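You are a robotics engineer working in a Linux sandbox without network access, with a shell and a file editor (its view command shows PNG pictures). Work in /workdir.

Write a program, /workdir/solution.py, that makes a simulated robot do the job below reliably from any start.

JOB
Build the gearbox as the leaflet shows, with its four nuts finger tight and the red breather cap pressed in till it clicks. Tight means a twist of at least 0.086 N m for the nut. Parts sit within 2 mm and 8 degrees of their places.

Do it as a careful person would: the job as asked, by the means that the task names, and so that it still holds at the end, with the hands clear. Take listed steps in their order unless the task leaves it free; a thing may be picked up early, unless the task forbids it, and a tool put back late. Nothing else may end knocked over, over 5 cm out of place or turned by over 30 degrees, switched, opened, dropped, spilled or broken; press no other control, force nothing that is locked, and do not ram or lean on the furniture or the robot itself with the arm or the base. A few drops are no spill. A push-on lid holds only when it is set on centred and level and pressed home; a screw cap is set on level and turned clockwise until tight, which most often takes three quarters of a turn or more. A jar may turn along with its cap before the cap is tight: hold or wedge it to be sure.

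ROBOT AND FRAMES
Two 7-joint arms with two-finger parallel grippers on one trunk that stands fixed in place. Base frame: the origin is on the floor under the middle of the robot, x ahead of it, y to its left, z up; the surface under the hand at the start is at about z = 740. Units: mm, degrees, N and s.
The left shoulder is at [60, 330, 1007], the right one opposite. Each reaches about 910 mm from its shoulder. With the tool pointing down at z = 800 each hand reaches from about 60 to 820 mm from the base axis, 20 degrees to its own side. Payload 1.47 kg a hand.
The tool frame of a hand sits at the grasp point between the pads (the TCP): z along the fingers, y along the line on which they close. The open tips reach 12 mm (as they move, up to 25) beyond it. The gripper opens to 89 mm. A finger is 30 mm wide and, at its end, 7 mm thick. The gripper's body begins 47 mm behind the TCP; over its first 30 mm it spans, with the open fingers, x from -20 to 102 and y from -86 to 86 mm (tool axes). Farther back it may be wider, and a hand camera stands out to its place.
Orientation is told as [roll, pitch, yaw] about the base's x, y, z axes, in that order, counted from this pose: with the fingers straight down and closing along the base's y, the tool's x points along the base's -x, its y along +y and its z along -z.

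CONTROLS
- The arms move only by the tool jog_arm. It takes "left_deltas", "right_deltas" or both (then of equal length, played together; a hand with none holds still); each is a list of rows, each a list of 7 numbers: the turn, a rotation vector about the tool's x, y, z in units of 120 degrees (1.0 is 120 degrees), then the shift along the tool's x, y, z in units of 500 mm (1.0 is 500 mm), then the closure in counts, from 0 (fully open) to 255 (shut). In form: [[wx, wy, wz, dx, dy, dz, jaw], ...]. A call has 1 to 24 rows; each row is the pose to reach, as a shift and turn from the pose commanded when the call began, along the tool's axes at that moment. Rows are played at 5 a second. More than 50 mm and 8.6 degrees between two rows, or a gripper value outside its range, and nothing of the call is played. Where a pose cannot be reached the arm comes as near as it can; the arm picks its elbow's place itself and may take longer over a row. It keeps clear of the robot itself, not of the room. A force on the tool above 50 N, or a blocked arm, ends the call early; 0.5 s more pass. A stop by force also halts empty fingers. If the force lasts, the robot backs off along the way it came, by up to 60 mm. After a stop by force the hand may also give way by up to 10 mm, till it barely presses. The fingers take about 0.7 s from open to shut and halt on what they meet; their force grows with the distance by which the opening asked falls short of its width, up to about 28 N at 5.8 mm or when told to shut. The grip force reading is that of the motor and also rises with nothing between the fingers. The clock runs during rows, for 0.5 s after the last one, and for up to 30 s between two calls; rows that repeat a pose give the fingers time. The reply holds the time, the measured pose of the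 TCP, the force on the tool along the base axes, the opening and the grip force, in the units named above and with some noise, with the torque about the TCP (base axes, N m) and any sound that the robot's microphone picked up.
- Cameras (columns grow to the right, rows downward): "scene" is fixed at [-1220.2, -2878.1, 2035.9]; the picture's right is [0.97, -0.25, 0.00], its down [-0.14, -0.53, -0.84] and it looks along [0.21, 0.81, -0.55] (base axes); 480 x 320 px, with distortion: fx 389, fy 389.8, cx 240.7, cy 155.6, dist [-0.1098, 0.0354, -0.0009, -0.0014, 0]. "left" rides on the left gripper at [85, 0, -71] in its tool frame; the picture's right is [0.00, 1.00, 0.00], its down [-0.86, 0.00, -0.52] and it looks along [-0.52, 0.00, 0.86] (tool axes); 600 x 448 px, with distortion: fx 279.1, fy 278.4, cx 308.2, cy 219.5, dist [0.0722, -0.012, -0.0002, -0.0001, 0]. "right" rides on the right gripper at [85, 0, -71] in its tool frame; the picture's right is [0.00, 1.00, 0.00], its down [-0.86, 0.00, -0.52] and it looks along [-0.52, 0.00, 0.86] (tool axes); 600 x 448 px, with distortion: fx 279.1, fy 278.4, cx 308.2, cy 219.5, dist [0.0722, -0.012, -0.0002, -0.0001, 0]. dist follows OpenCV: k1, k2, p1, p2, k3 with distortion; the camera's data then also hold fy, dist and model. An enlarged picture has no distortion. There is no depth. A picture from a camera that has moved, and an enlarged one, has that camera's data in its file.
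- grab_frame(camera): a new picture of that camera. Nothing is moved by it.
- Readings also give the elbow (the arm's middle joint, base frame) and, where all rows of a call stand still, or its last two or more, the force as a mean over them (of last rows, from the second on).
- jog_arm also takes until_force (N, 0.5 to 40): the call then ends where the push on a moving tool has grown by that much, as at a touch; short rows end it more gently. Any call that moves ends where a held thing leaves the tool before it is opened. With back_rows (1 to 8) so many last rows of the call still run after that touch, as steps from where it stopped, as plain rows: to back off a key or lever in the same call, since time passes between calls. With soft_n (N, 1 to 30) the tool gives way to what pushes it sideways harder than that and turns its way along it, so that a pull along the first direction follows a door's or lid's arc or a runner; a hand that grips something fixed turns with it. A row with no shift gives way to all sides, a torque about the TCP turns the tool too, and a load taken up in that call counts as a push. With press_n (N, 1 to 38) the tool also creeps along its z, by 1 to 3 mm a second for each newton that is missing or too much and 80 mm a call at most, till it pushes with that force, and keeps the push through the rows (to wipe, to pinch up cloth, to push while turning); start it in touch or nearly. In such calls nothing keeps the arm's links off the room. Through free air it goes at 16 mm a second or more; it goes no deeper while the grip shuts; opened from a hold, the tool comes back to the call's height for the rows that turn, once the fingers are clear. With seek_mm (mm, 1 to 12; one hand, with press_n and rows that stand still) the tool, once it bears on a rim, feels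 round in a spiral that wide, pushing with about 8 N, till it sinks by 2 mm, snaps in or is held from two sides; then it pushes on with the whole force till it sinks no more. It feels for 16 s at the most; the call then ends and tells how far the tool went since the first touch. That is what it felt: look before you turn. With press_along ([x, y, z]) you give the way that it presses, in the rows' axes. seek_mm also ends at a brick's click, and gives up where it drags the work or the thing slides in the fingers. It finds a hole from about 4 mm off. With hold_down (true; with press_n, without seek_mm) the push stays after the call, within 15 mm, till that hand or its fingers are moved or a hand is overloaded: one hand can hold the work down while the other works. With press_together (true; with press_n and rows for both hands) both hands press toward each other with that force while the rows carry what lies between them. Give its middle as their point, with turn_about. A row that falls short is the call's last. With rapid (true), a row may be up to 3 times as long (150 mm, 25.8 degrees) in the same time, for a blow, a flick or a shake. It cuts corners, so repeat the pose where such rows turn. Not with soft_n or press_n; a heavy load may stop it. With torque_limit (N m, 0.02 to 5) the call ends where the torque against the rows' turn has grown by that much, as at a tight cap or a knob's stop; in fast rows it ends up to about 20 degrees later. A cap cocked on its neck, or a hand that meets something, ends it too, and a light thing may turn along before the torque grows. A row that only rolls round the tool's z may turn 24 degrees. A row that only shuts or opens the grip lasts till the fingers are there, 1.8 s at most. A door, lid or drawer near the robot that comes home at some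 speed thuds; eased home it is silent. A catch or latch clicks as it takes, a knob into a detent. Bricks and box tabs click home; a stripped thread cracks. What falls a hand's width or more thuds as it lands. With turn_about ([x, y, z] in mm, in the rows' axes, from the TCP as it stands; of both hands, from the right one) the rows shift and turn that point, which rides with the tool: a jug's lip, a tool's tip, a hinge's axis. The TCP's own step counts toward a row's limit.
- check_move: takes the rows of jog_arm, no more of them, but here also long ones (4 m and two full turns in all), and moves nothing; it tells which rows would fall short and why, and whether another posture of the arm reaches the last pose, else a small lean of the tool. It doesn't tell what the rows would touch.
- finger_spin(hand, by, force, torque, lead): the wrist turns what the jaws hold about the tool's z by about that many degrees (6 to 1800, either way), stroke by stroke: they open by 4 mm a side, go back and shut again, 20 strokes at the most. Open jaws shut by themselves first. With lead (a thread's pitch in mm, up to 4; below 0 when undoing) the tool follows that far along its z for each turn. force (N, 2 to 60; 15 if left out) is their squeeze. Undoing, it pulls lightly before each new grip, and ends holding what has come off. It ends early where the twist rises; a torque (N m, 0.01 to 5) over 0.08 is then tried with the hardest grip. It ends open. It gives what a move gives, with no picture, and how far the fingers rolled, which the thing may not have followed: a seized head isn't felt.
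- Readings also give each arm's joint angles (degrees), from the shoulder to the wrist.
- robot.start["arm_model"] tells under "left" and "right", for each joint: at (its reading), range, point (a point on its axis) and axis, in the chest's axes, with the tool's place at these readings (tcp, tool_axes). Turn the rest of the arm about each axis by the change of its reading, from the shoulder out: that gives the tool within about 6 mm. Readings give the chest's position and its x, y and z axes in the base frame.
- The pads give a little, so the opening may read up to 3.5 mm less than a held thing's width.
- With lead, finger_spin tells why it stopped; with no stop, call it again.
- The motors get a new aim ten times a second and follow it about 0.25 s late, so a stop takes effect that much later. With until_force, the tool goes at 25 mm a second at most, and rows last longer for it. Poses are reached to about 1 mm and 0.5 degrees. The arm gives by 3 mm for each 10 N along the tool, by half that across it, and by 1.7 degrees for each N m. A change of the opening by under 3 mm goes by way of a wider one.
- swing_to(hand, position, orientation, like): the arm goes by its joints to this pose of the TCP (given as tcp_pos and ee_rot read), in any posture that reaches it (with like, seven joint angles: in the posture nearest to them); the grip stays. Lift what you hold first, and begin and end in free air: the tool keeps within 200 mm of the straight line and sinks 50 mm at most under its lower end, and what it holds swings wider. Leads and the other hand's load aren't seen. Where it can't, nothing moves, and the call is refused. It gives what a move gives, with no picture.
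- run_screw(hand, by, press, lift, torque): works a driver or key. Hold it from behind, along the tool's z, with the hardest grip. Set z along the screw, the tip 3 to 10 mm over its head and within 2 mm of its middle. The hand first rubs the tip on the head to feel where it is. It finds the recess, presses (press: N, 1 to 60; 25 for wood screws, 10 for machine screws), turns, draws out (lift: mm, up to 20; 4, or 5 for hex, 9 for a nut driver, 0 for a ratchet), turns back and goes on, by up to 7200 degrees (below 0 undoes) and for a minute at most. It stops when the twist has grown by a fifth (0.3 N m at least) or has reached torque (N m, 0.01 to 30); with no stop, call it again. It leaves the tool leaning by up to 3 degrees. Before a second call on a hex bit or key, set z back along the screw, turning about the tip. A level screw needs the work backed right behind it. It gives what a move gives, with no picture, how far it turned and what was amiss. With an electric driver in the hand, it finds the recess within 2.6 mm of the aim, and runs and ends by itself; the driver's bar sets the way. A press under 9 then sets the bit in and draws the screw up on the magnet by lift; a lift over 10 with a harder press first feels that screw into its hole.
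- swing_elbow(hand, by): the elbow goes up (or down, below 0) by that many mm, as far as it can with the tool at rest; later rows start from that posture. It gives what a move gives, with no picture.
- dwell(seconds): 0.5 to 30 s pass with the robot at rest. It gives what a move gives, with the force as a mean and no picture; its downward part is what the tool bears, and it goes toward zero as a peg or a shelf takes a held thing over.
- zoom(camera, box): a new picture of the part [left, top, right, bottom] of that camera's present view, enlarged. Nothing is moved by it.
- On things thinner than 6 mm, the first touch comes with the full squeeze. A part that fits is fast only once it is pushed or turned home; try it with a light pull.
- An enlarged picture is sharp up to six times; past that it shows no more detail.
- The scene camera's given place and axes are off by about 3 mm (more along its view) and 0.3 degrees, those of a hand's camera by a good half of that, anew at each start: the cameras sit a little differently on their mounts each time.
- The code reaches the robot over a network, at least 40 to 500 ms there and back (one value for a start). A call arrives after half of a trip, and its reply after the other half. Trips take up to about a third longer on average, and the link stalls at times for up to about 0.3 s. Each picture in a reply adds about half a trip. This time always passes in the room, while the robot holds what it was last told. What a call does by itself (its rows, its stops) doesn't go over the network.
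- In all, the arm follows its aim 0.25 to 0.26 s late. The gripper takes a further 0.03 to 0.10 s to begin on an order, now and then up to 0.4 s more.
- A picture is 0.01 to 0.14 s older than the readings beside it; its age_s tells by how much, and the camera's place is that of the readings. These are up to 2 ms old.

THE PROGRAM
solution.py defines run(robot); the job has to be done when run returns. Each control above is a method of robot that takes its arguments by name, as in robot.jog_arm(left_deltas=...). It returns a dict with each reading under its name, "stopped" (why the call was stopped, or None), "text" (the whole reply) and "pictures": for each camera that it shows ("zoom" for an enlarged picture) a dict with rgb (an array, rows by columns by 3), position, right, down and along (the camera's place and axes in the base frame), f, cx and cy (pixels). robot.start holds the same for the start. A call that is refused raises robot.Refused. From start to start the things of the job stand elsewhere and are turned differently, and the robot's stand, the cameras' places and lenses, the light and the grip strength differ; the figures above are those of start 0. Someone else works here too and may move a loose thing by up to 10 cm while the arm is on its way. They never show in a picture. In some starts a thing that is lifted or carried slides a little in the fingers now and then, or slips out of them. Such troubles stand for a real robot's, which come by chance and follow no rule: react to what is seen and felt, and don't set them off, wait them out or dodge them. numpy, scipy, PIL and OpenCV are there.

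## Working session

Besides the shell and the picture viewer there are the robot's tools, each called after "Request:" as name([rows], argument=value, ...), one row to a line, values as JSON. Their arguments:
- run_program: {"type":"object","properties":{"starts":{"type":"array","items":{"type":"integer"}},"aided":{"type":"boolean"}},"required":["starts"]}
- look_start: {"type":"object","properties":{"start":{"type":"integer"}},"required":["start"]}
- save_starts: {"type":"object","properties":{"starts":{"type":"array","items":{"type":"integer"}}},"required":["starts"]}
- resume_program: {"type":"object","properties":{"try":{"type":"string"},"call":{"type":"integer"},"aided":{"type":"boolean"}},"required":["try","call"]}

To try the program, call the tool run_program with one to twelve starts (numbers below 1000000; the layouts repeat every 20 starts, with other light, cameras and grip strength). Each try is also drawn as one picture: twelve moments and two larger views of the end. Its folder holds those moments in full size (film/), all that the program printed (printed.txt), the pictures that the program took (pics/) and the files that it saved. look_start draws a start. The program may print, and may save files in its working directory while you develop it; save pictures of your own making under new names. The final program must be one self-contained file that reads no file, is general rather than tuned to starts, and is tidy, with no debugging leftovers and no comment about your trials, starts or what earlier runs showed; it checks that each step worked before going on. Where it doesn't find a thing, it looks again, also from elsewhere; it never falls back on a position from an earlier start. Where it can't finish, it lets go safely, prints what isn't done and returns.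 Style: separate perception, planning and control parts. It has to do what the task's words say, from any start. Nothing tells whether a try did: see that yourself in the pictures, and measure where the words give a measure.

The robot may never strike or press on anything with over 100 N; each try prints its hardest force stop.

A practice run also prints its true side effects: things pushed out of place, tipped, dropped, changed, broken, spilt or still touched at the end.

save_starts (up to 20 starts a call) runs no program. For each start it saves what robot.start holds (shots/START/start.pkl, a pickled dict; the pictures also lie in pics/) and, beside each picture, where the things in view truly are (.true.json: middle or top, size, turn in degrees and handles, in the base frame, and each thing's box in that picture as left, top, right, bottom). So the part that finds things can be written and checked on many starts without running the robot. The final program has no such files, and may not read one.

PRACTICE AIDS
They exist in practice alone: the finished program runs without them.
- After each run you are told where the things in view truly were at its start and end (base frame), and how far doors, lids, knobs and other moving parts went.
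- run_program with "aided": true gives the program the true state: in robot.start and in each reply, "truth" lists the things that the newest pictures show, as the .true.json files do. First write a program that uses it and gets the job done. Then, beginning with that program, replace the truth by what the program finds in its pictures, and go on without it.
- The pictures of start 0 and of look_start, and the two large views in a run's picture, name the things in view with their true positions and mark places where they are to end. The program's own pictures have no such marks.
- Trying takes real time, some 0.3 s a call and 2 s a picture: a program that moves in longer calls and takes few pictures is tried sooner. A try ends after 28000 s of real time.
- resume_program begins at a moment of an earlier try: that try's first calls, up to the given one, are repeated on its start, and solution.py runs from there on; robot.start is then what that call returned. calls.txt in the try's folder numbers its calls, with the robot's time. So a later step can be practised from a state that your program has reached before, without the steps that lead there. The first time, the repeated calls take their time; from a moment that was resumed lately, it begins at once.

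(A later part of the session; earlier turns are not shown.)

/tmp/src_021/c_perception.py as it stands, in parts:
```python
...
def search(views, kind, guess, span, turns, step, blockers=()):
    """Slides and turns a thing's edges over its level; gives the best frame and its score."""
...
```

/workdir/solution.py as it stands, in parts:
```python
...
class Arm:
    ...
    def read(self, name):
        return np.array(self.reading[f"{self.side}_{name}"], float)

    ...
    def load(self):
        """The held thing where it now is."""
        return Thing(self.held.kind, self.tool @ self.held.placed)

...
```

Request:
run_program(starts=[71,72,73,74,75,76,77,78,80,84,87,88])

```text
start 71: the program ran to its end; ended at 1336 s after 687 calls; force stops 0; side effects: none; picture: runs/021_start71/film.png
truly, at the start (base frame, mm): ball bearing middle [369.0, -244.0, 744.0], turned 107.0 degrees; ball bearing middle [545.0, -396.0, 744.0], turned -66.0 degrees; ball bearing middle [590.0, -157.0, 744.0], turned 89.0 degrees; ball bearing middle [555.0, -248.0, 744.0], turned -113.0 degrees; ball bearing middle [622.0, -260.0, 744.0], turned 137.0 degrees; pinion shaft middle [504.0, 283.0, 782.0], turned -57.0 degrees; large gear middle [480.0, -319.0, 750.0], turned 153.0 degrees; large gear middle [443.0, -469.0, 750.0], turned -43.0 degrees; gearbox cover middle [528.0, 113.0, 763.0], turned 35.0 degrees; nut middle [352.0, -4.0, 746.0], turned 151.0 degrees; nut middle [547.0, -169.0, 746.0], turned -129.0 degrees; nut middle [334.0, -289.0, 746.0], turned 7.0 degrees; breather cap middle [615.0, 245.0, 751.0], turned -65.0 degrees; gear case middle [450.0, -100.0, 778.0], turned -90.0 degrees; leaflet middle [779.0, -132.0, 873.0], turned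 -91.0 degrees
truly, at the end (base frame, mm): ball bearing middle [449.0, -94.0, 808.0], turned -175.0 degrees; ball bearing middle [450.0, -136.0, 808.0], turned -14.0 degrees; long shaft middle [450.0, -136.0, 789.0], turned -87.0 degrees; gearbox cover middle [449.0, -99.0, 789.0], turned -90.0 degrees; breather cap middle [480.0, -114.0, 808.0], turned -142.0 degrees; gear case middle [449.0, -100.0, 777.0], turned -89.0 degrees
small gear: the fingers missed the small gear
A nut is tight at 0.117 N m.
A nut is tight at 0.125 N m.
A nut is tight at 0.124 N m.
A nut is tight at 0.125 N m.
The gearbox is built: the nuts are tight and the breather cap is home.

start 72: the program ran to its end; ended at 1386 s after 794 calls; force stops 0; side effects: none; picture: runs/021_start72/film.png
truly, at the start (base frame, mm): ball bearing middle [416.0, -58.0, 744.0], turned 112.0 degrees; ball bearing middle [661.0, -148.0, 744.0], turned 164.0 degrees; ball bearing middle [493.0, -483.0, 744.0], turned -28.0 degrees; ball bearing middle [438.0, 53.0, 744.0], turned -160.0 degrees; ball bearing middle [611.0, -412.0, 744.0], turned 80.0 degrees; pinion shaft middle [598.0, 378.0, 782.0], turned -156.0 degrees; short shaft middle [470.0, 113.0, 779.0], turned -92.0 degrees; long shaft middle [476.0, 278.0, 787.0], turned -92.0 degrees; large gear middle [400.0, -130.0, 750.0], turned -94.0 degrees; small gear middle [413.0, -243.0, 750.0], turned 101.0 degrees; large gear middle [532.0, -334.0, 750.0], turned 110.0 degrees; gearbox cover middle [608.0, 204.0, 763.0], turned 80.0 degrees; nut middle [659.0, 69.0, 746.0], turned 79.0 degrees; nut middle [613.0, -228.0, 746.0], turned 36.0 degrees; nut middle [671.0, -210.0, 746.0], turned 130.0 degrees; nut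 middle [486.0, -401.0, 746.0], turned 102.0 degrees
truly, at the end (base frame, mm): ball bearing middle [549.0, -45.0, 808.0], turned -46.0 degrees; ball bearing middle [549.0, -87.0, 808.0], turned 38.0 degrees; pinion shaft middle [549.0, -3.0, 789.0], turned -142.0 degrees; short shaft middle [549.0, -45.0, 781.0], turned -87.0 degrees; long shaft middle [549.0, -87.0, 789.0], turned -153.0 degrees; gearbox cover middle [549.0, -51.0, 789.0], turned -90.0 degrees; breather cap middle [580.0, -66.0, 808.0], turned -26.0 degrees; shaft block middle [473.0, 196.0, 746.0], turned -92.0 degrees
A nut is tight at 0.123 N m.
A nut is tight at 0.122 N m.
A nut is tight at 0.118 N m.
A nut is tight at 0.118 N m.
The gearbox is built: the nuts are tight and the breather cap is home.

start 73: the program ran to its end; ended at 1654 s after 717 calls; force stops 0; side effects: none; picture: runs/021_start73/film.png
truly, at the start (base frame, mm): ball bearing middle [388.0, -308.0, 744.0], turned -20.0 degrees; ball bearing middle [263.0, -308.0, 744.0], turned 1.0 degrees; ball bearing middle [530.0, -15.0, 744.0], turned -78.0 degrees; ball bearing middle [487.0, -447.0, 744.0], turned -23.0 degrees; pinion shaft middle [242.0, -18.0, 782.0], turned -148.0 degrees; short shaft middle [304.0, 100.0, 779.0], turned -80.0 degrees; long shaft middle [276.0, 263.0, 787.0], turned -80.0 degrees; large gear middle [322.0, -232.0, 750.0], turned -72.0 degrees; small gear middle [490.0, -167.0, 750.0], turned -107.0 degrees; large gear middle [224.0, -170.0, 750.0], turned -163.0 degrees; gearbox cover middle [469.0, 202.0, 763.0], turned 133.0 degrees; nut middle [475.0, -366.0, 746.0], turned 130.0 degrees; nut middle [539.0, -449.0, 746.0], turned -124.0 degrees;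 nut middle [554.0, -292.0, 746.0], turned 101.0 degrees; nut middle [520.0, -370.0, 746.0], turned 72.0 degrees; breather cap middle [254.0, 316.0, 751.0], turned 121.0 degrees
truly, at the end (base frame, mm): ball bearing middle [401.0, -45.0, 808.0], turned 21.0 degrees; ball bearing middle [401.0, -86.0, 808.0], turned 48.0 degrees; gearbox cover middle [401.0, -50.0, 789.0], turned -91.0 degrees; breather cap middle [432.0, -66.0, 808.0], turned 67.0 degrees; shaft block middle [290.0, 181.0, 746.0], turned -81.0 degrees
upper input bearing: the fingers missed the ball bearing
A nut is tight at 0.123 N m.
A nut is tight at 0.113 N m.
A nut is tight at 0.106 N m.
A nut is tight at 0.130 N m.
The gearbox is built: the nuts are tight and the breather cap is home.

start 74: the program ran to its end; ended at 1321 s after 646 calls; force stops 0; side effects: none; picture: runs/021_start74/film.png
truly, at the start (base frame, mm): ball bearing middle [481.0, -436.0, 744.0], turned -139.0 degrees; ball bearing middle [657.0, -371.0, 744.0], turned -68.0 degrees; ball bearing middle [357.0, -230.0, 744.0], turned -20.0 degrees; ball bearing middle [557.0, -444.0, 744.0], turned 168.0 degrees; ball bearing middle [629.0, -286.0, 744.0], turned -42.0 degrees; ball bearing middle [354.0, -487.0, 744.0], turned 61.0 degrees; pinion shaft middle [397.0, -7.0, 782.0], turned 19.0 degrees; short shaft middle [362.0, 71.0, 779.0], turned -90.0 degrees; long shaft middle [363.0, 236.0, 787.0], turned -90.0 degrees; large gear middle [473.0, -279.0, 750.0], turned -19.0 degrees; small gear middle [438.0, -369.0, 750.0], turned 141.0 degrees; large gear middle [746.0, -457.0, 750.0], turned -79.0 degrees; gearbox cover middle [535.0, 256.0, 763.0], turned -88.0 degrees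; nut middle [406.0, -275.0, 746.0], turned -147.0 degrees; nut middle [601.0, -490.0, 746.0], turned 93.0 degrees; nut middle [660.0, -151.0, 746.0], turned 142.0 degrees
truly, at the end (base frame, mm): ball bearing middle [500.0, -95.0, 808.0], turned -114.0 degrees; ball bearing middle [500.0, -137.0, 808.0], turned 135.0 degrees; long shaft middle [500.0, -137.0, 789.0], turned -88.0 degrees; gearbox cover middle [500.0, -101.0, 789.0], turned -90.0 degrees; breather cap middle [531.0, -116.0, 808.0], turned 33.0 degrees; shaft block middle [363.0, 153.0, 746.0], turned -90.0 degrees; gear case middle [499.0, -101.0, 777.0], turned -90.0 degrees
A nut is tight at 0.110 N m.
A nut is tight at 0.128 N m.
A nut is tight at 0.106 N m.
A nut is tight at 0.109 N m.
The gearbox is built: the nuts are tight and the breather cap is home.

start 75: the program ran to its end; ended at 1365 s after 668 calls; force stops 0; side effects: none; picture: runs/021_start75/film.png
truly, at the start (base frame, mm): ball bearing middle [588.0, -499.0, 744.0], turned -75.0 degrees; ball bearing middle [449.0, -41.0, 744.0], turned -54.0 degrees; ball bearing middle [422.0, -242.0, 744.0], turned 107.0 degrees; ball bearing middle [602.0, -253.0, 744.0], turned -39.0 degrees; ball bearing middle [453.0, -104.0, 744.0], turned -20.0 degrees; ball bearing middle [496.0, -411.0, 744.0], turned -137.0 degrees; pinion shaft middle [485.0, 82.0, 782.0], turned -117.0 degrees; short shaft middle [508.0, 160.0, 779.0], turned -90.0 degrees; long shaft middle [507.0, 325.0, 787.0], turned -90.0 degrees; large gear middle [752.0, -14.0, 750.0], turned -113.0 degrees; small gear middle [682.0, -284.0, 750.0], turned 46.0 degrees; large gear middle [626.0, -383.0, 750.0], turned 160.0 degrees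; gearbox cover middle [678.0, 280.0, 763.0], turned 95.0 degrees; nut middle [541.0, -192.0, 746.0], turned -163.0 degrees; nut middle [724.0, -180.0, 746.0], turned -143.0 degrees; nut middle [685.0, -225.0, 746.0], turned 116.0 degrees
truly, at the end (base frame, mm): ball bearing middle [600.0, -86.0, 808.0], turned -12.0 degrees; ball bearing middle [600.0, -44.0, 808.0], turned -79.0 degrees; short shaft middle [600.0, -44.0, 781.0], turned -90.0 degrees; long shaft middle [600.0, -85.0, 789.0], turned -150.0 degrees; gearbox cover middle [600.0, -50.0, 789.0], turned -90.0 degrees; breather cap middle [631.0, -65.0, 808.0], turned -177.0 degrees; shaft block middle [507.0, 242.0, 746.0], turned -89.0 degrees
A nut is tight at 0.120 N m.
A nut is tight at 0.119 N m.
A nut is tight at 0.107 N m.
A nut is tight at 0.123 N m.
The gearbox is built: the nuts are tight and the breather cap is home.

start 76: the program ran to its end; ended at 1600 s after 734 calls; force stops 0; side effects: none; picture: runs/021_start76/film.png
truly, at the start (base frame, mm): ball bearing middle [344.0, -500.0, 744.0], turned 10.0 degrees; ball bearing middle [499.0, -495.0, 744.0], turned 16.0 degrees; ball bearing middle [372.0, -423.0, 744.0], turned -174.0 degrees; ball bearing middle [348.0, -558.0, 744.0], turned -110.0 degrees; ball bearing middle [406.0, -267.0, 744.0], turned 60.0 degrees; ball bearing middle [724.0, -479.0, 744.0], turned 138.0 degrees; short shaft middle [335.0, 89.0, 779.0], turned -92.0 degrees; long shaft middle [342.0, 254.0, 787.0], turned -92.0 degrees; large gear middle [520.0, -267.0, 750.0], turned -45.0 degrees; small gear middle [359.0, -336.0, 750.0], turned 23.0 degrees; large gear middle [506.0, -405.0, 750.0], turned -1.0 degrees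; gearbox cover middle [495.0, 231.0, 763.0], turned -19.0 degrees; nut middle [334.0, -124.0, 746.0], turned 7.0 degrees; nut middle [343.0, -80.0, 746.0], turned 108.0 degrees; nut middle [563.0, -471.0, 746.0], turned 72.0 degrees; breather cap middle [542.0, -11.0, 751.0], turned 95.0 degrees
truly, at the end (base frame, mm): ball bearing middle [449.0, -135.0, 808.0], turned -24.0 degrees; ball bearing middle [448.0, -93.0, 808.0], turned -166.0 degrees; gearbox cover middle [448.0, -99.0, 789.0], turned -90.0 degrees; breather cap middle [479.0, -114.0, 808.0], turned 113.0 degrees; shaft block middle [339.0, 171.0, 746.0], turned -92.0 degrees; gear case middle [448.0, -99.0, 777.0], turned -90.0 degrees
upper middle bearing: the ball bearing slipped out of the fingers
upper output bearing: the ball bearing slipped out of the fingers
A nut is tight at 0.141 N m.
A nut is tight at 0.127 N m.
A nut is tight at 0.118 N m.
A nut is tight at 0.116 N m.
The gearbox is built: the nuts are tight and the breather cap is home.

start 77: the program ran to its end; ended at 2153 s after 838 calls; force stops 0; side effects: none; picture: runs/021_start77/film.png
truly, at the start (base frame, mm): ball bearing middle [633.0, -152.0, 744.0], turned 80.0 degrees; ball bearing middle [586.0, -266.0, 744.0], turned 171.0 degrees; ball bearing middle [833.0, -180.0, 744.0], turned 171.0 degrees; ball bearing middle [439.0, -190.0, 744.0], turned 74.0 degrees; ball bearing middle [483.0, 120.0, 744.0], turned -126.0 degrees; ball bearing middle [454.0, 50.0, 744.0], turned 78.0 degrees; pinion shaft middle [507.0, 178.0, 782.0], turned -104.0 degrees; short shaft middle [458.0, 317.0, 779.0], turned -122.0 degrees; long shaft middle [547.0, 456.0, 787.0], turned -122.0 degrees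; large gear middle [794.0, -265.0, 750.0], turned 26.0 degrees; small gear middle [577.0, -114.0, 750.0], turned 34.0 degrees; large gear middle [697.0, -283.0, 750.0], turned 49.0 degrees; gearbox cover middle [658.0, 441.0, 763.0], turned -83.0 degrees; nut middle [522.0, -95.0, 746.0], turned 164.0 degrees; nut middle [529.0, -134.0, 746.0], turned -19.0 degrees; nut middle [488.0, -206.0, 746.0], turned 122.0 degrees
truly, at the end (base frame, mm): ball bearing middle [600.0, 63.0, 808.0], turned -159.0 degrees; ball bearing middle [601.0, 105.0, 808.0], turned -148.0 degrees; ball bearing middle [601.0, 147.0, 751.0], turned -107.0 degrees; pinion shaft middle [601.0, 147.0, 789.0], turned -64.0 degrees; short shaft middle [601.0, 105.0, 781.0], turned -151.0 degrees; gearbox cover middle [601.0, 99.0, 789.0], turned -91.0 degrees; breather cap middle [631.0, 83.0, 808.0], turned -170.0 degrees; shaft block middle [502.0, 387.0, 746.0], turned -122.0 degrees
lower input bearing: the fingers missed the ball bearing
A nut is tight at 0.109 N m.
A nut is tight at 0.110 N m.
A nut is tight at 0.115 N m.
A nut is tight at 0.115 N m.
The gearbox is built: the nuts are tight and the breather cap is home.

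start 78: the program ran to its end; ended at 1727 s after 797 calls; force stops 0; side effects: none; picture: runs/021_start78/film.png
truly, at the start (base frame, mm): ball bearing middle [639.0, 112.0, 744.0], turned 175.0 degrees; ball bearing middle [445.0, -110.0, 744.0], turned -173.0 degrees; ball bearing middle [395.0, -282.0, 744.0], turned -170.0 degrees; ball bearing middle [390.0, 139.0, 744.0], turned 136.0 degrees; ball bearing middle [456.0, -38.0, 744.0], turned 88.0 degrees; pinion shaft middle [463.0, 420.0, 782.0], turned -49.0 degrees; short shaft middle [361.0, 270.0, 779.0], turned -94.0 degrees; long shaft middle [371.0, 435.0, 787.0], turned -94.0 degrees; large gear middle [399.0, 28.0, 750.0], turned 94.0 degrees; small gear middle [580.0, -86.0, 750.0], turned -21.0 degrees; large gear middle [560.0, -295.0, 750.0], turned 81.0 degrees; gearbox cover middle [584.0, 345.0, 763.0], turned -1.0 degrees; nut middle [519.0, -42.0, 746.0], turned 76.0 degrees; nut middle [626.0, -226.0, 746.0], turned -76.0 degrees; nut middle [487.0, -225.0, 746.0], turned 18.0 degrees; nut middle [425.0, -194.0, 746.0], turned -2.0 degrees
truly, at the end (base frame, mm): ball bearing middle [502.0, 104.0, 750.0], turned 166.0 degrees; ball bearing middle [503.0, 105.0, 808.0], turned 3.0 degrees; ball bearing middle [502.0, 62.0, 808.0], turned -128.0 degrees; ball bearing middle [503.0, 146.0, 751.0], turned 81.0 degrees; pinion shaft middle [503.0, 147.0, 789.0], turned -14.0 degrees; short shaft middle [502.0, 105.0, 781.0], turned -151.0 degrees; long shaft middle [502.0, 62.0, 789.0], turned -144.0 degrees; gearbox cover middle [503.0, 99.0, 789.0], turned -91.0 degrees; breather cap middle [534.0, 83.0, 808.0], turned -21.0 degrees; shaft block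 middle [366.0, 352.0, 746.0], turned -94.0 degrees; gear case middle [502.0, 98.0, 777.0], turned -91.0 degrees
lower middle bearing: the ball bearing slipped out of the fingers
A nut is tight at 0.110 N m.
A nut is tight at 0.118 N m.
A nut is tight at 0.106 N m.
A nut is tight at 0.125 N m.
The gearbox is built: the nuts are tight and the breather cap is home.

start 80: the program ran to its end; ended at 1710 s after 1006 calls; force stops 0; side effects: none; picture: runs/021_start80/film.png
truly, at the start (base frame, mm): ball bearing middle [647.0, -216.0, 744.0], turned 9.0 degrees; ball bearing middle [632.0, -80.0, 744.0], turned -167.0 degrees; ball bearing middle [459.0, -100.0, 744.0], turned -138.0 degrees; ball bearing middle [570.0, -125.0, 744.0], turned -53.0 degrees; ball bearing middle [588.0, -420.0, 744.0], turned -32.0 degrees; ball bearing middle [481.0, -191.0, 744.0], turned -95.0 degrees; pinion shaft middle [361.0, 238.0, 782.0], turned 67.0 degrees; short shaft middle [433.0, 145.0, 779.0], turned -94.0 degrees; long shaft middle [446.0, 310.0, 787.0], turned -94.0 degrees; large gear middle [785.0, -308.0, 750.0], turned 35.0 degrees; small gear middle [690.0, -6.0, 750.0], turned 174.0 degrees; large gear middle [531.0, -333.0, 750.0], turned 146.0 degrees; gearbox cover middle [657.0, 401.0, 763.0], turned -110.0 degrees; nut middle [429.0, 73.0, 746.0], turned -173.0 degrees; nut middle [640.0, 9.0, 746.0], turned 50.0 degrees; nut middle [379.0, -331.0, 746.0], turned -11.0 degrees
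truly, at the end (base frame, mm): ball bearing middle [548.0, 57.0, 808.0], turned 36.0 degrees; ball bearing middle [548.0, 14.0, 808.0], turned 13.0 degrees; pinion shaft middle [548.0, 98.0, 789.0], turned 116.0 degrees; short shaft middle [548.0, 56.0, 781.0], turned -89.0 degrees; long shaft middle [548.0, 14.0, 789.0], turned -149.0 degrees; gearbox cover middle [548.0, 51.0, 789.0], turned -90.0 degrees; breather cap middle [579.0, 36.0, 808.0], turned 128.0 degrees; shaft block middle [439.0, 227.0, 746.0], turned -94.0 degrees
A nut is tight at 0.109 N m.
A nut is tight at 0.120 N m.
A nut is tight at 0.114 N m.
A nut is tight at 0.126 N m.
The gearbox is built: the nuts are tight and the breather cap is home.

start 84: the program ran to its end; ended at 1435 s after 652 calls; force stops 0; side effects: none; picture: runs/021_start84/film.png
truly, at the start (base frame, mm): ball bearing middle [346.0, -49.0, 744.0], turned -104.0 degrees; ball bearing middle [372.0, 106.0, 744.0], turned -108.0 degrees; ball bearing middle [478.0, -141.0, 744.0], turned -78.0 degrees; ball bearing middle [398.0, -67.0, 744.0], turned -15.0 degrees; ball bearing middle [413.0, -138.0, 744.0], turned -125.0 degrees; ball bearing middle [704.0, -268.0, 744.0], turned 84.0 degrees; pinion shaft middle [596.0, 171.0, 782.0], turned 166.0 degrees; short shaft middle [324.0, 237.0, 779.0], turned -92.0 degrees; long shaft middle [330.0, 402.0, 787.0], turned -92.0 degrees; large gear middle [382.0, -241.0, 750.0], turned 7.0 degrees; small gear middle [300.0, 5.0, 750.0], turned 28.0 degrees; large gear middle [518.0, -352.0, 750.0], turned 126.0 degrees; gearbox cover middle [580.0, 314.0, 763.0], turned -174.0 degrees; nut middle [652.0, -360.0, 746.0], turned -166.0 degrees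; nut middle [657.0, -319.0, 746.0], turned 25.0 degrees; nut middle [466.0, -247.0, 746.0], turned -160.0 degrees
truly, at the end (base frame, mm): ball bearing middle [500.0, 98.0, 751.0], turned -105.0 degrees; ball bearing middle [500.0, 56.0, 808.0], turned -126.0 degrees; ball bearing middle [500.0, 14.0, 808.0], turned -74.0 degrees; pinion shaft middle [500.0, 98.0, 789.0], turned -116.0 degrees; short shaft middle [500.0, 56.0, 781.0], turned -90.0 degrees; long shaft middle [500.0, 14.0, 789.0], turned -152.0 degrees; gearbox cover middle [500.0, 50.0, 789.0], turned -90.0 degrees; breather cap middle [531.0, 35.0, 808.0], turned 32.0 degrees; shaft block middle [327.0, 320.0, 746.0], turned -92.0 degrees
A nut is tight at 0.121 N m.
A nut is tight at 0.112 N m.
A nut is tight at 0.116 N m.
A nut is tight at 0.111 N m.
The gearbox is built: the nuts are tight and the breather cap is home.

start 87: the program ran to its end; ended at 2156 s after 1000 calls; force stops 0; side effects: none; picture: runs/021_start87/film.png
truly, at the start (base frame, mm): ball bearing middle [422.0, -226.0, 744.0], turned -167.0 degrees; ball bearing middle [495.0, -456.0, 744.0], turned -23.0 degrees; ball bearing middle [484.0, -217.0, 744.0], turned -167.0 degrees; ball bearing middle [611.0, -247.0, 744.0], turned -4.0 degrees; ball bearing middle [632.0, -361.0, 744.0], turned 46.0 degrees; ball bearing middle [777.0, -314.0, 744.0], turned -32.0 degrees; pinion shaft middle [608.0, 440.0, 782.0], turned 120.0 degrees; short shaft middle [422.0, 263.0, 779.0], turned -95.0 degrees; long shaft middle [435.0, 427.0, 787.0], turned -95.0 degrees; large gear middle [619.0, -95.0, 750.0], turned 85.0 degrees; small gear middle [454.0, -35.0, 750.0], turned 178.0 degrees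; large gear middle [718.0, -216.0, 750.0], turned 76.0 degrees; gearbox cover middle [620.0, 274.0, 763.0], turned 81.0 degrees; nut middle [537.0, -78.0, 746.0], turned 79.0 degrees; nut middle [710.0, 158.0, 746.0], turned -92.0 degrees; nut middle [742.0, 4.0, 746.0], turned -26.0 degrees
truly, at the end (base frame, mm): ball bearing middle [549.0, 14.0, 808.0], turned 33.0 degrees; ball bearing middle [550.0, 56.0, 808.0], turned 59.0 degrees; long shaft middle [550.0, 14.0, 789.0], turned -149.0 degrees; gearbox cover middle [550.0, 50.0, 789.0], turned -90.0 degrees; breather cap middle [581.0, 35.0, 808.0], turned -61.0 degrees; shaft block middle [428.0, 345.0, 746.0], turned -94.0 degrees
short shaft: the short shaft slipped out of the fingers
cover: the cover slipped out of the fingers
cover: the fingers missed the cover
upper middle bearing: the ball bearing slipped out of the fingers
A nut is tight at 0.108 N m.
A nut is tight at 0.130 N m.
A nut is tight at 0.109 N m.
A nut is tight at 0.108 N m.
The gearbox is built: the nuts are tight and the breather cap is home.

start 88: the program ran to its end; ended at 1572 s after 796 calls; force stops 0; side effects: none; picture: runs/021_start88/film.png
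truly, at the start (base frame, mm): ball bearing middle [485.0, -238.0, 744.0], turned -58.0 degrees; ball bearing middle [314.0, -24.0, 744.0], turned 129.0 degrees; ball bearing middle [399.0, -74.0, 744.0], turned -89.0 degrees; ball bearing middle [613.0, -501.0, 744.0], turned -78.0 degrees; ball bearing middle [664.0, -397.0, 744.0], turned 90.0 degrees; ball bearing middle [650.0, -293.0, 744.0], turned -30.0 degrees; short shaft middle [372.0, 99.0, 779.0], turned -93.0 degrees; long shaft middle [381.0, 264.0, 787.0], turned -93.0 degrees; large gear middle [360.0, -316.0, 750.0], turned 172.0 degrees; small gear middle [629.0, -82.0, 750.0], turned -82.0 degrees; large gear middle [423.0, -422.0, 750.0], turned 86.0 degrees; gearbox cover middle [530.0, 229.0, 763.0], turned 114.0 degrees; nut middle [591.0, -159.0, 746.0], turned -6.0 degrees; nut middle [587.0, 113.0, 746.0], turned 72.0 degrees; nut middle [524.0, -285.0, 746.0], turned -81.0 degrees; nut middle [601.0, -214.0, 746.0], turned 131.0 degrees
truly, at the end (base frame, mm): ball bearing middle [500.0, -84.0, 808.0], turned -9.0 degrees; ball bearing middle [501.0, -42.0, 808.0], turned 128.0 degrees; gearbox cover middle [500.0, -48.0, 789.0], turned -90.0 degrees; nut middle [534.0, 19.0, 810.0], turned 21.0 degrees; breather cap middle [531.0, -63.0, 808.0], turned -127.0 degrees; shaft block middle [377.0, 181.0, 746.0], turned -93.0 degrees
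lower output bearing: the ball bearing slipped out of the fingers
middle large gear: the large gear slipped out of the fingers
A nut is tight at 0.125 N m.
A nut is tight at 0.124 N m.
A nut is tight at 0.120 N m.
A nut is tight at 0.123 N m.
The gearbox is built: the nuts are tight and the breather cap is home.
```

```bash
cd /workdir; ls runs/021_start71/film runs/021_start71; ls runs/021_start71/pics | grep png | tail -8; python3 - <<'EOF'
import glob,cv2,numpy as np,re
S=[71,72,73,74,75,76,77,78,80,84,87,88]
rows=[]
tiles=[]
for s in S:
    z=sorted(glob.glob(f'runs/021_start{s}/pics/*zoom*.png'),key=lambda f:int(re.search(r'/(\d+)_[^/]*$',f)[1]))
    a=cv2.resize(cv2.imread(z[-3]),(400,300),interpolation=cv2.INTER_AREA)
    b=cv2.resize(cv2.imread(z[-1]),(120,90),interpolation=cv2.INTER_AREA)
    a[:90,-120:]=b
    cv2.putText(a,str(s),(5,22),0,0.8,(255,0,255),2);tiles.append(a)
cv2.imwrite('view/out.png',np.vstack([np.hstack(tiles[i:i+4]) for i in (0,4,8)]))
EOF
```

```text
runs/021_start71:
calls.txt
film
film.png
pics
printed.txt
solution.py

runs/021_start71/film:
00_0s.png
01_37s.png
02_91s.png
03_134s.png
04_223s.png
05_308s.png
06_483s.png
07_669s.png
08_826s.png
09_969s.png
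10_1196s.png
11_1336s.png
666_zoom.png
668_zoom.png
724_zoom.png
728_zoom.png
732_zoom.png
735_zoom.png
737_zoom.png
744_zoom.png
```

View /workdir/view/out.png

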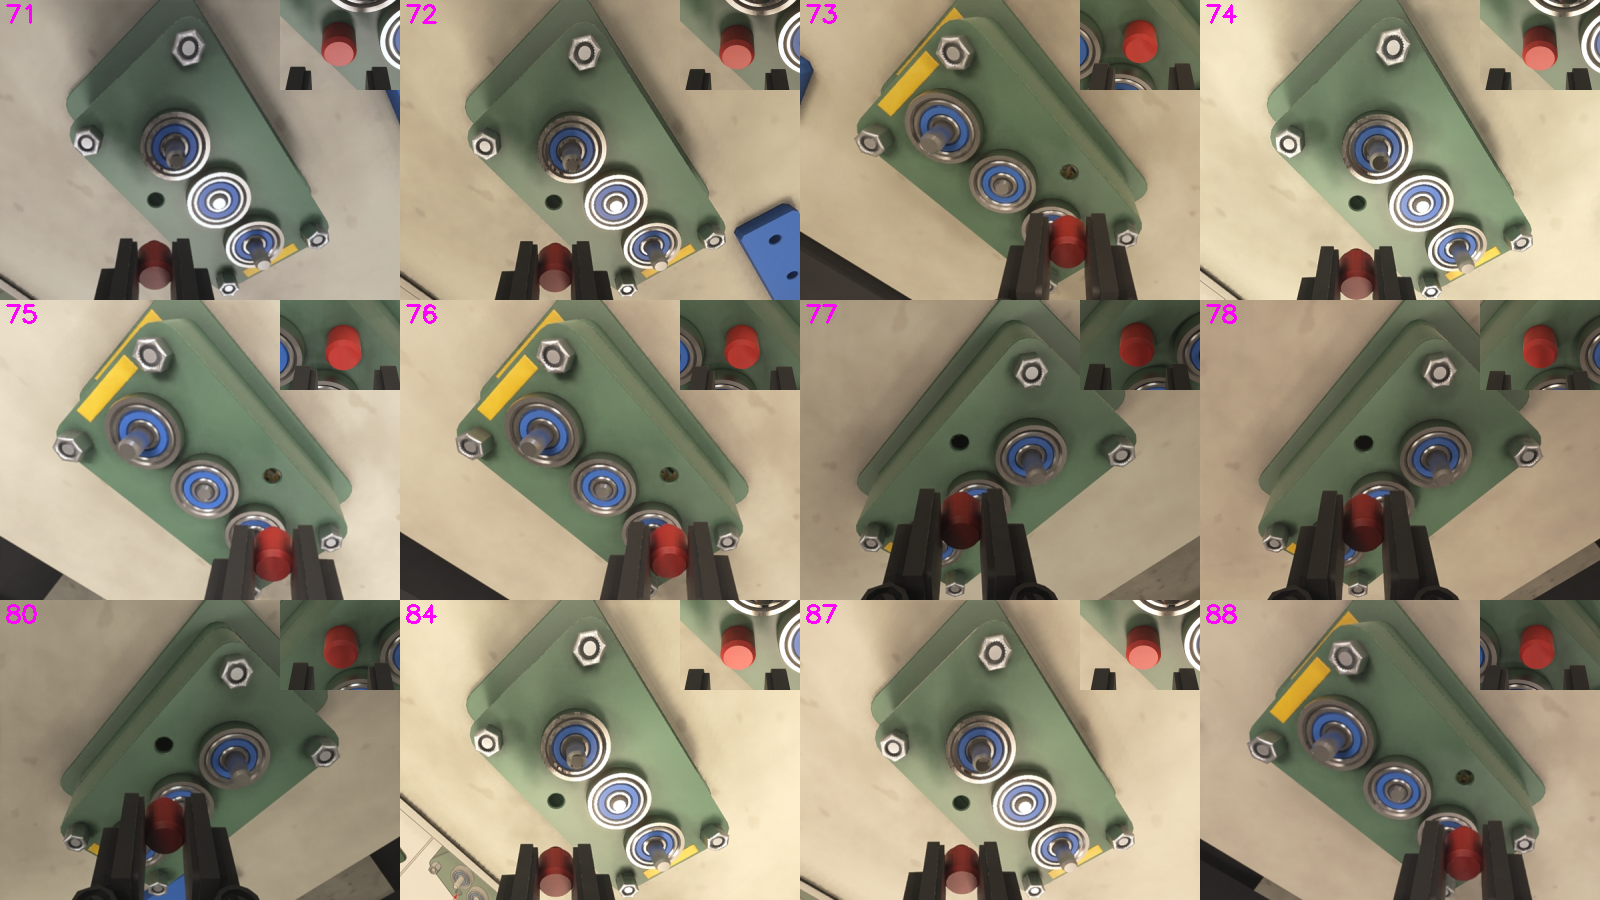

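View /workdir/runs/021_start87/film.png

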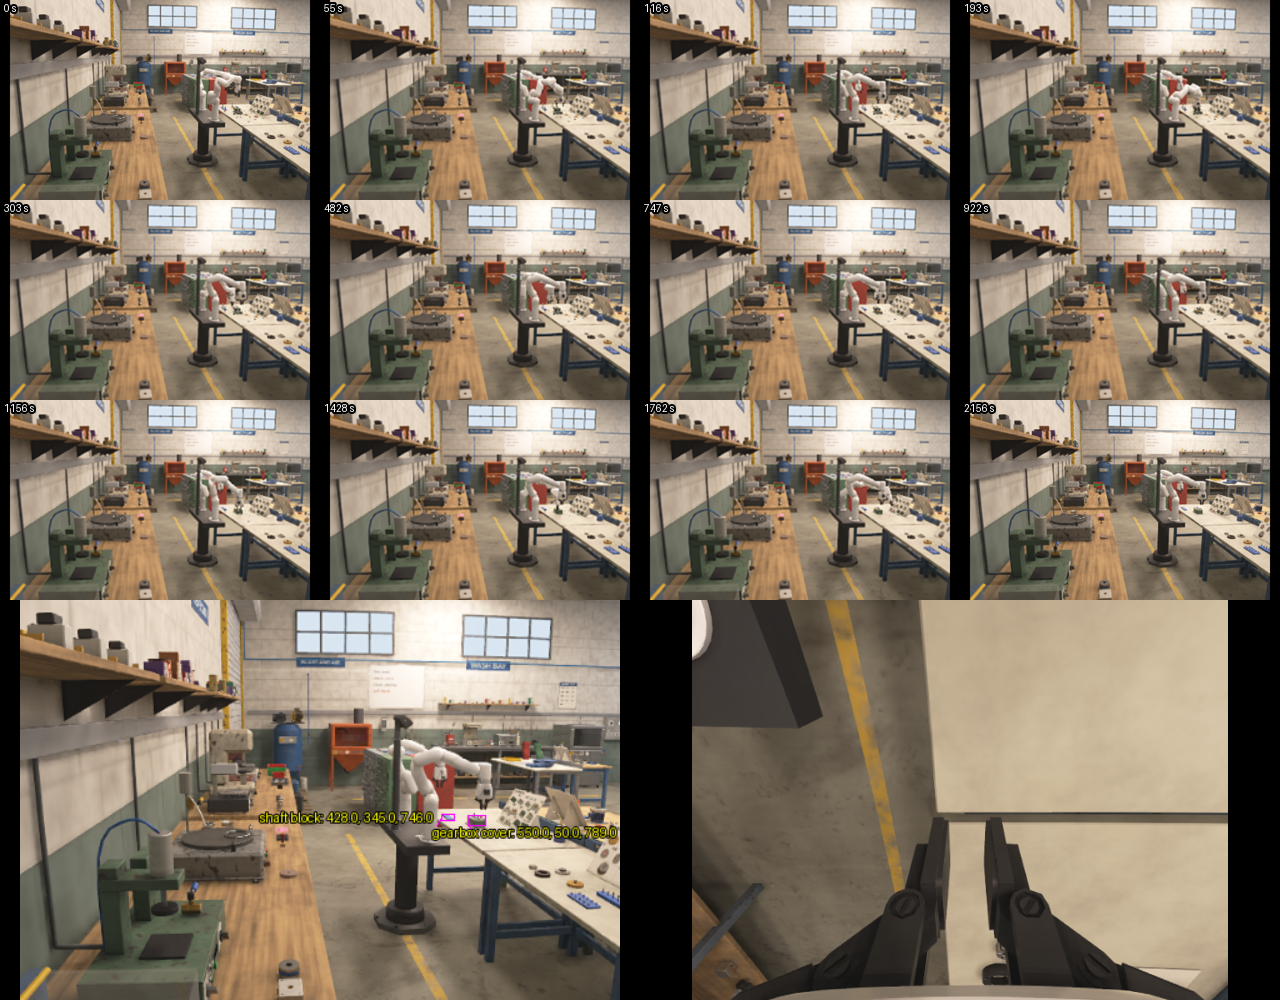

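```bash
cd /workdir && tail -12 runs/021_start71/calls.txt | cut -c1-200; for s in 71 72 73 74 75 76 77 78 80 84 87 88; do echo -n "$s: "; tail -16 runs/021_start$s/calls.txt | grep -o -E "jog_arm|zoom|swing_to" | cut -c1 | tr -d '\n'; cmp -s solution.py runs/021_start$s/solution.py && echo " same file"; done; echo "logged run with a heard click:"; tail -16 runs/020_start62/replies.txt | awk '{printf "%s%s", substr($2,1,1), (/heard: snap/?"*":"")}'; echo; python3 - <<'EOF'
import glob,cv2,numpy as np,re,json
S={71:(450,-100),72:(550,-50),73:(400,-50),74:(500,-100),75:(600,-50),76:(450,-100),77:(600,100),78:(500,100),80:(550,50),84:(500,50),87:(550,50),88:(500,-50)}
tiles=[]
for s,c in S.items():
    z=sorted(glob.glob(f'runs/021_start{s}/pics/*zoom*.png'),key=lambda f:int(re.search(r'/(\d+)_[^/]*$',f)[1]))
    best=None
    for f in z:
        j=json.load(open(f[:-4]+'.json'));p=np.array(j['position'])
        if abs(p[2]-946)>4 or abs(np.hypot(*(p[:2]-c))-85)>12: continue
        im=cv2.imread(f).astype(float)+8;b,g,r=np.log(im).transpose(2,0,1)
        if np.mean((r-b>0.7)&(g-b>0.4)&(r>g))>0.03: best=f
    a=cv2.resize(cv2.imread(best),(400,300),interpolation=cv2.INTER_AREA)
    cv2.putText(a,str(s),(5,22),0,0.8,(255,0,255),2);tiles.append(a)
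cv2.imwrite('view/out.png',np.vstack([np.hstack(tiles[i:i+4]) for i in (0,4,8)]))
EOF
```

```text
676 1318.8 s jog_arm
677 1318.9 s zoom
678 1321.0 s jog_arm
679 1322.7 s jog_arm
680 1324.9 s jog_arm
681 1326.4 s jog_arm
682 1328.4 s jog_arm
683 1328.5 s zoom
684 1329.6 s jog_arm
685 1331.4 s jog_arm
686 1333.6 s jog_arm
687 1336.3 s swing_to
71: zjjzjzjjjjjzjjjs same file
72: zjjzjzjjjjjzjjjs same file
73: zjjzjzjjjjjzjjjs same file
74: zjjzjzjjjjjzjjjs same file
75: zjjzjzjjjjjzjjjs same file
76: zjjzjzjjjjjzjjjs same file
77: zjjzjzjjjjjzjjjs same file
78: zjjzjzjjjjjzjjjs same file
80: zjjzjzjjjjjzjjjs same file
84: zjjzjzjjjjjzjjjs same file
87: zjjzjzjjjjjzjjjs same file
88: zjjzjzjjjjjzjjjs same file
logged run with a heard click:
zjjzjzjjj*jjzjjjs
```

View /workdir/view/out.png

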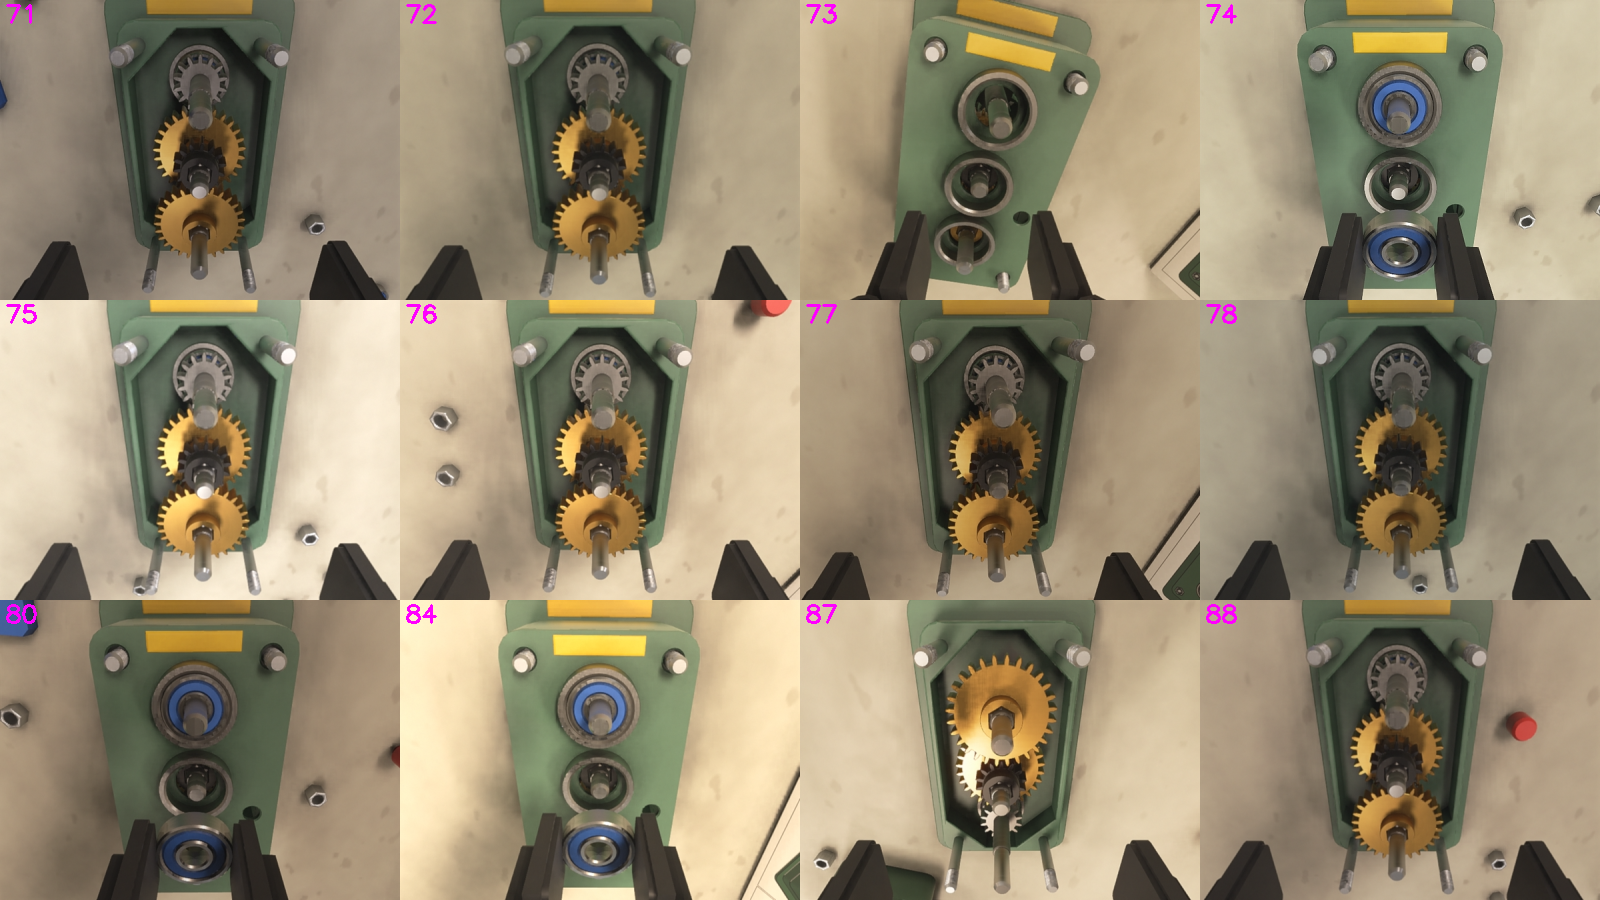

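```bash
cd /workdir && python3 - <<'EOF'
import glob,cv2,numpy as np,re,json
Z=lambda s:sorted(glob.glob(f'runs/021_start{s}/pics/*zoom*.png'),key=lambda f:int(re.search(r'/(\d+)_[^/]*$',f)[1]))
tiles=[]
def add(s,f):
    a=cv2.resize(cv2.imread(f),(400,300),interpolation=cv2.INTER_AREA);cv2.putText(a,str(s),(5,22),0,0.8,(255,0,255),2);tiles.append(a)
for s,c in {73:(400,-50),74:(500,-100),80:(550,50),84:(500,50)}.items():
    hits=[f for f in Z(s) for p in [np.array(json.load(open(f[:-4]+'.json'))['position'])] if abs(p[2]-946)<4 and abs(p[0]-c[0])<4 and abs(abs(p[1]-c[1])-85)<3.5]
    def gold(f):
        b,g,r=np.log(cv2.imread(f)[120:].astype(float)+8).transpose(2,0,1);return np.mean((r-b>0.7)&(g-b>0.4)&(r>g))
    add(s,[f for f in hits if gold(f)>0.03][-1])
for s in (77,78): add(s,Z(s)[-13])
cv2.imwrite('view/out.png',np.vstack([np.hstack(tiles[i:i+3]) for i in (0,3)]))
EOF
head -8 solution.py; tail -5 solution.py; cat runs/021_*/printed.txt | grep -v "A nut\|built" | sed 's/.*: //' | sort | uniq -c; cat runs/021_*/printed.txt | grep -o "0\.[0-9]*" | sort -n | sed -n '1p;$p'
```

```text
"""Builds the two-stage gearbox of the leaflet with two arms and their hand cameras.

The file has five parts: geometry, perception, planning, control and the job itself.
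Lengths are in mm, angles in degrees and forces in N. A frame is a 4 x 4 matrix; a hand
pose is the vector [x, y, z, roll, pitch, yaw] with a yaw that is not wrapped.
"""
from collections import Counter
from contextlib import suppress
        self.withdraw()


def run(robot):
    Job(robot).build()
      5 the ball bearing slipped out of the fingers
      1 the cover slipped out of the fingers
      2 the fingers missed the ball bearing
      1 the fingers missed the cover
      1 the fingers missed the small gear
      1 the large gear slipped out of the fingers
      1 the short shaft slipped out of the fingers
0.106
0.141
```

View /workdir/view/out.png

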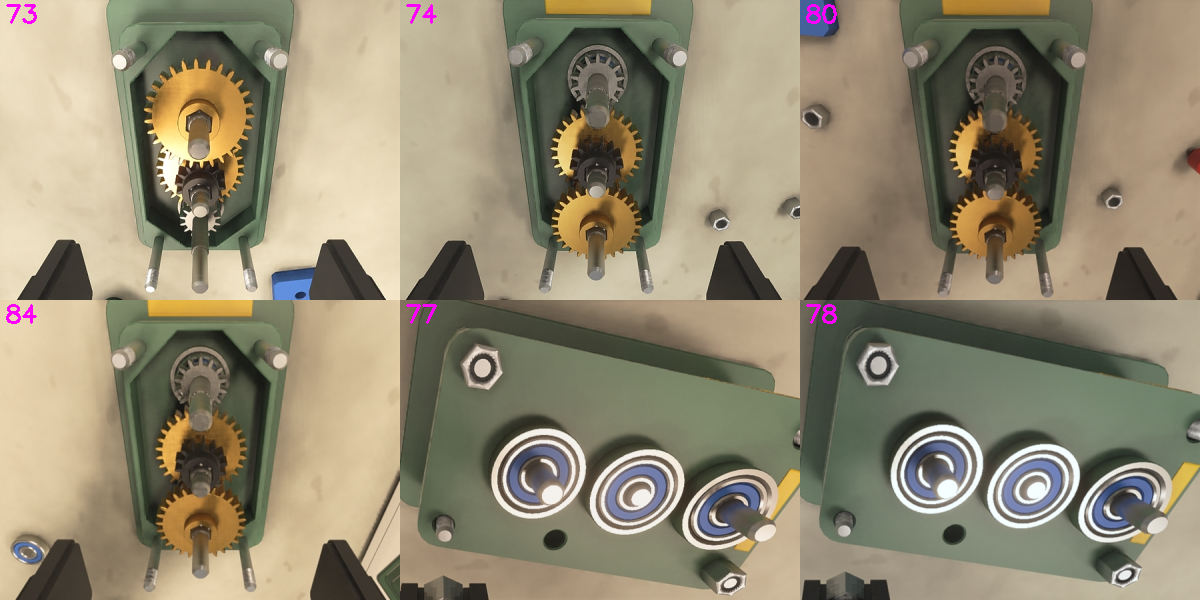

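```bash
cd /workdir && ls -l solution.py && python3 -c "import ast;ast.parse(open('solution.py').read());print('parses')" && grep -nE "open\(|pickle|truth|imread|np\.load|imwrite" solution.py | head; ls -dt */ | head -5
```

```text
-rw-r--r-- 1 agent agent 113472 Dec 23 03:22 solution.py
parses
runs/
dev/
src/
view/
shots/
```

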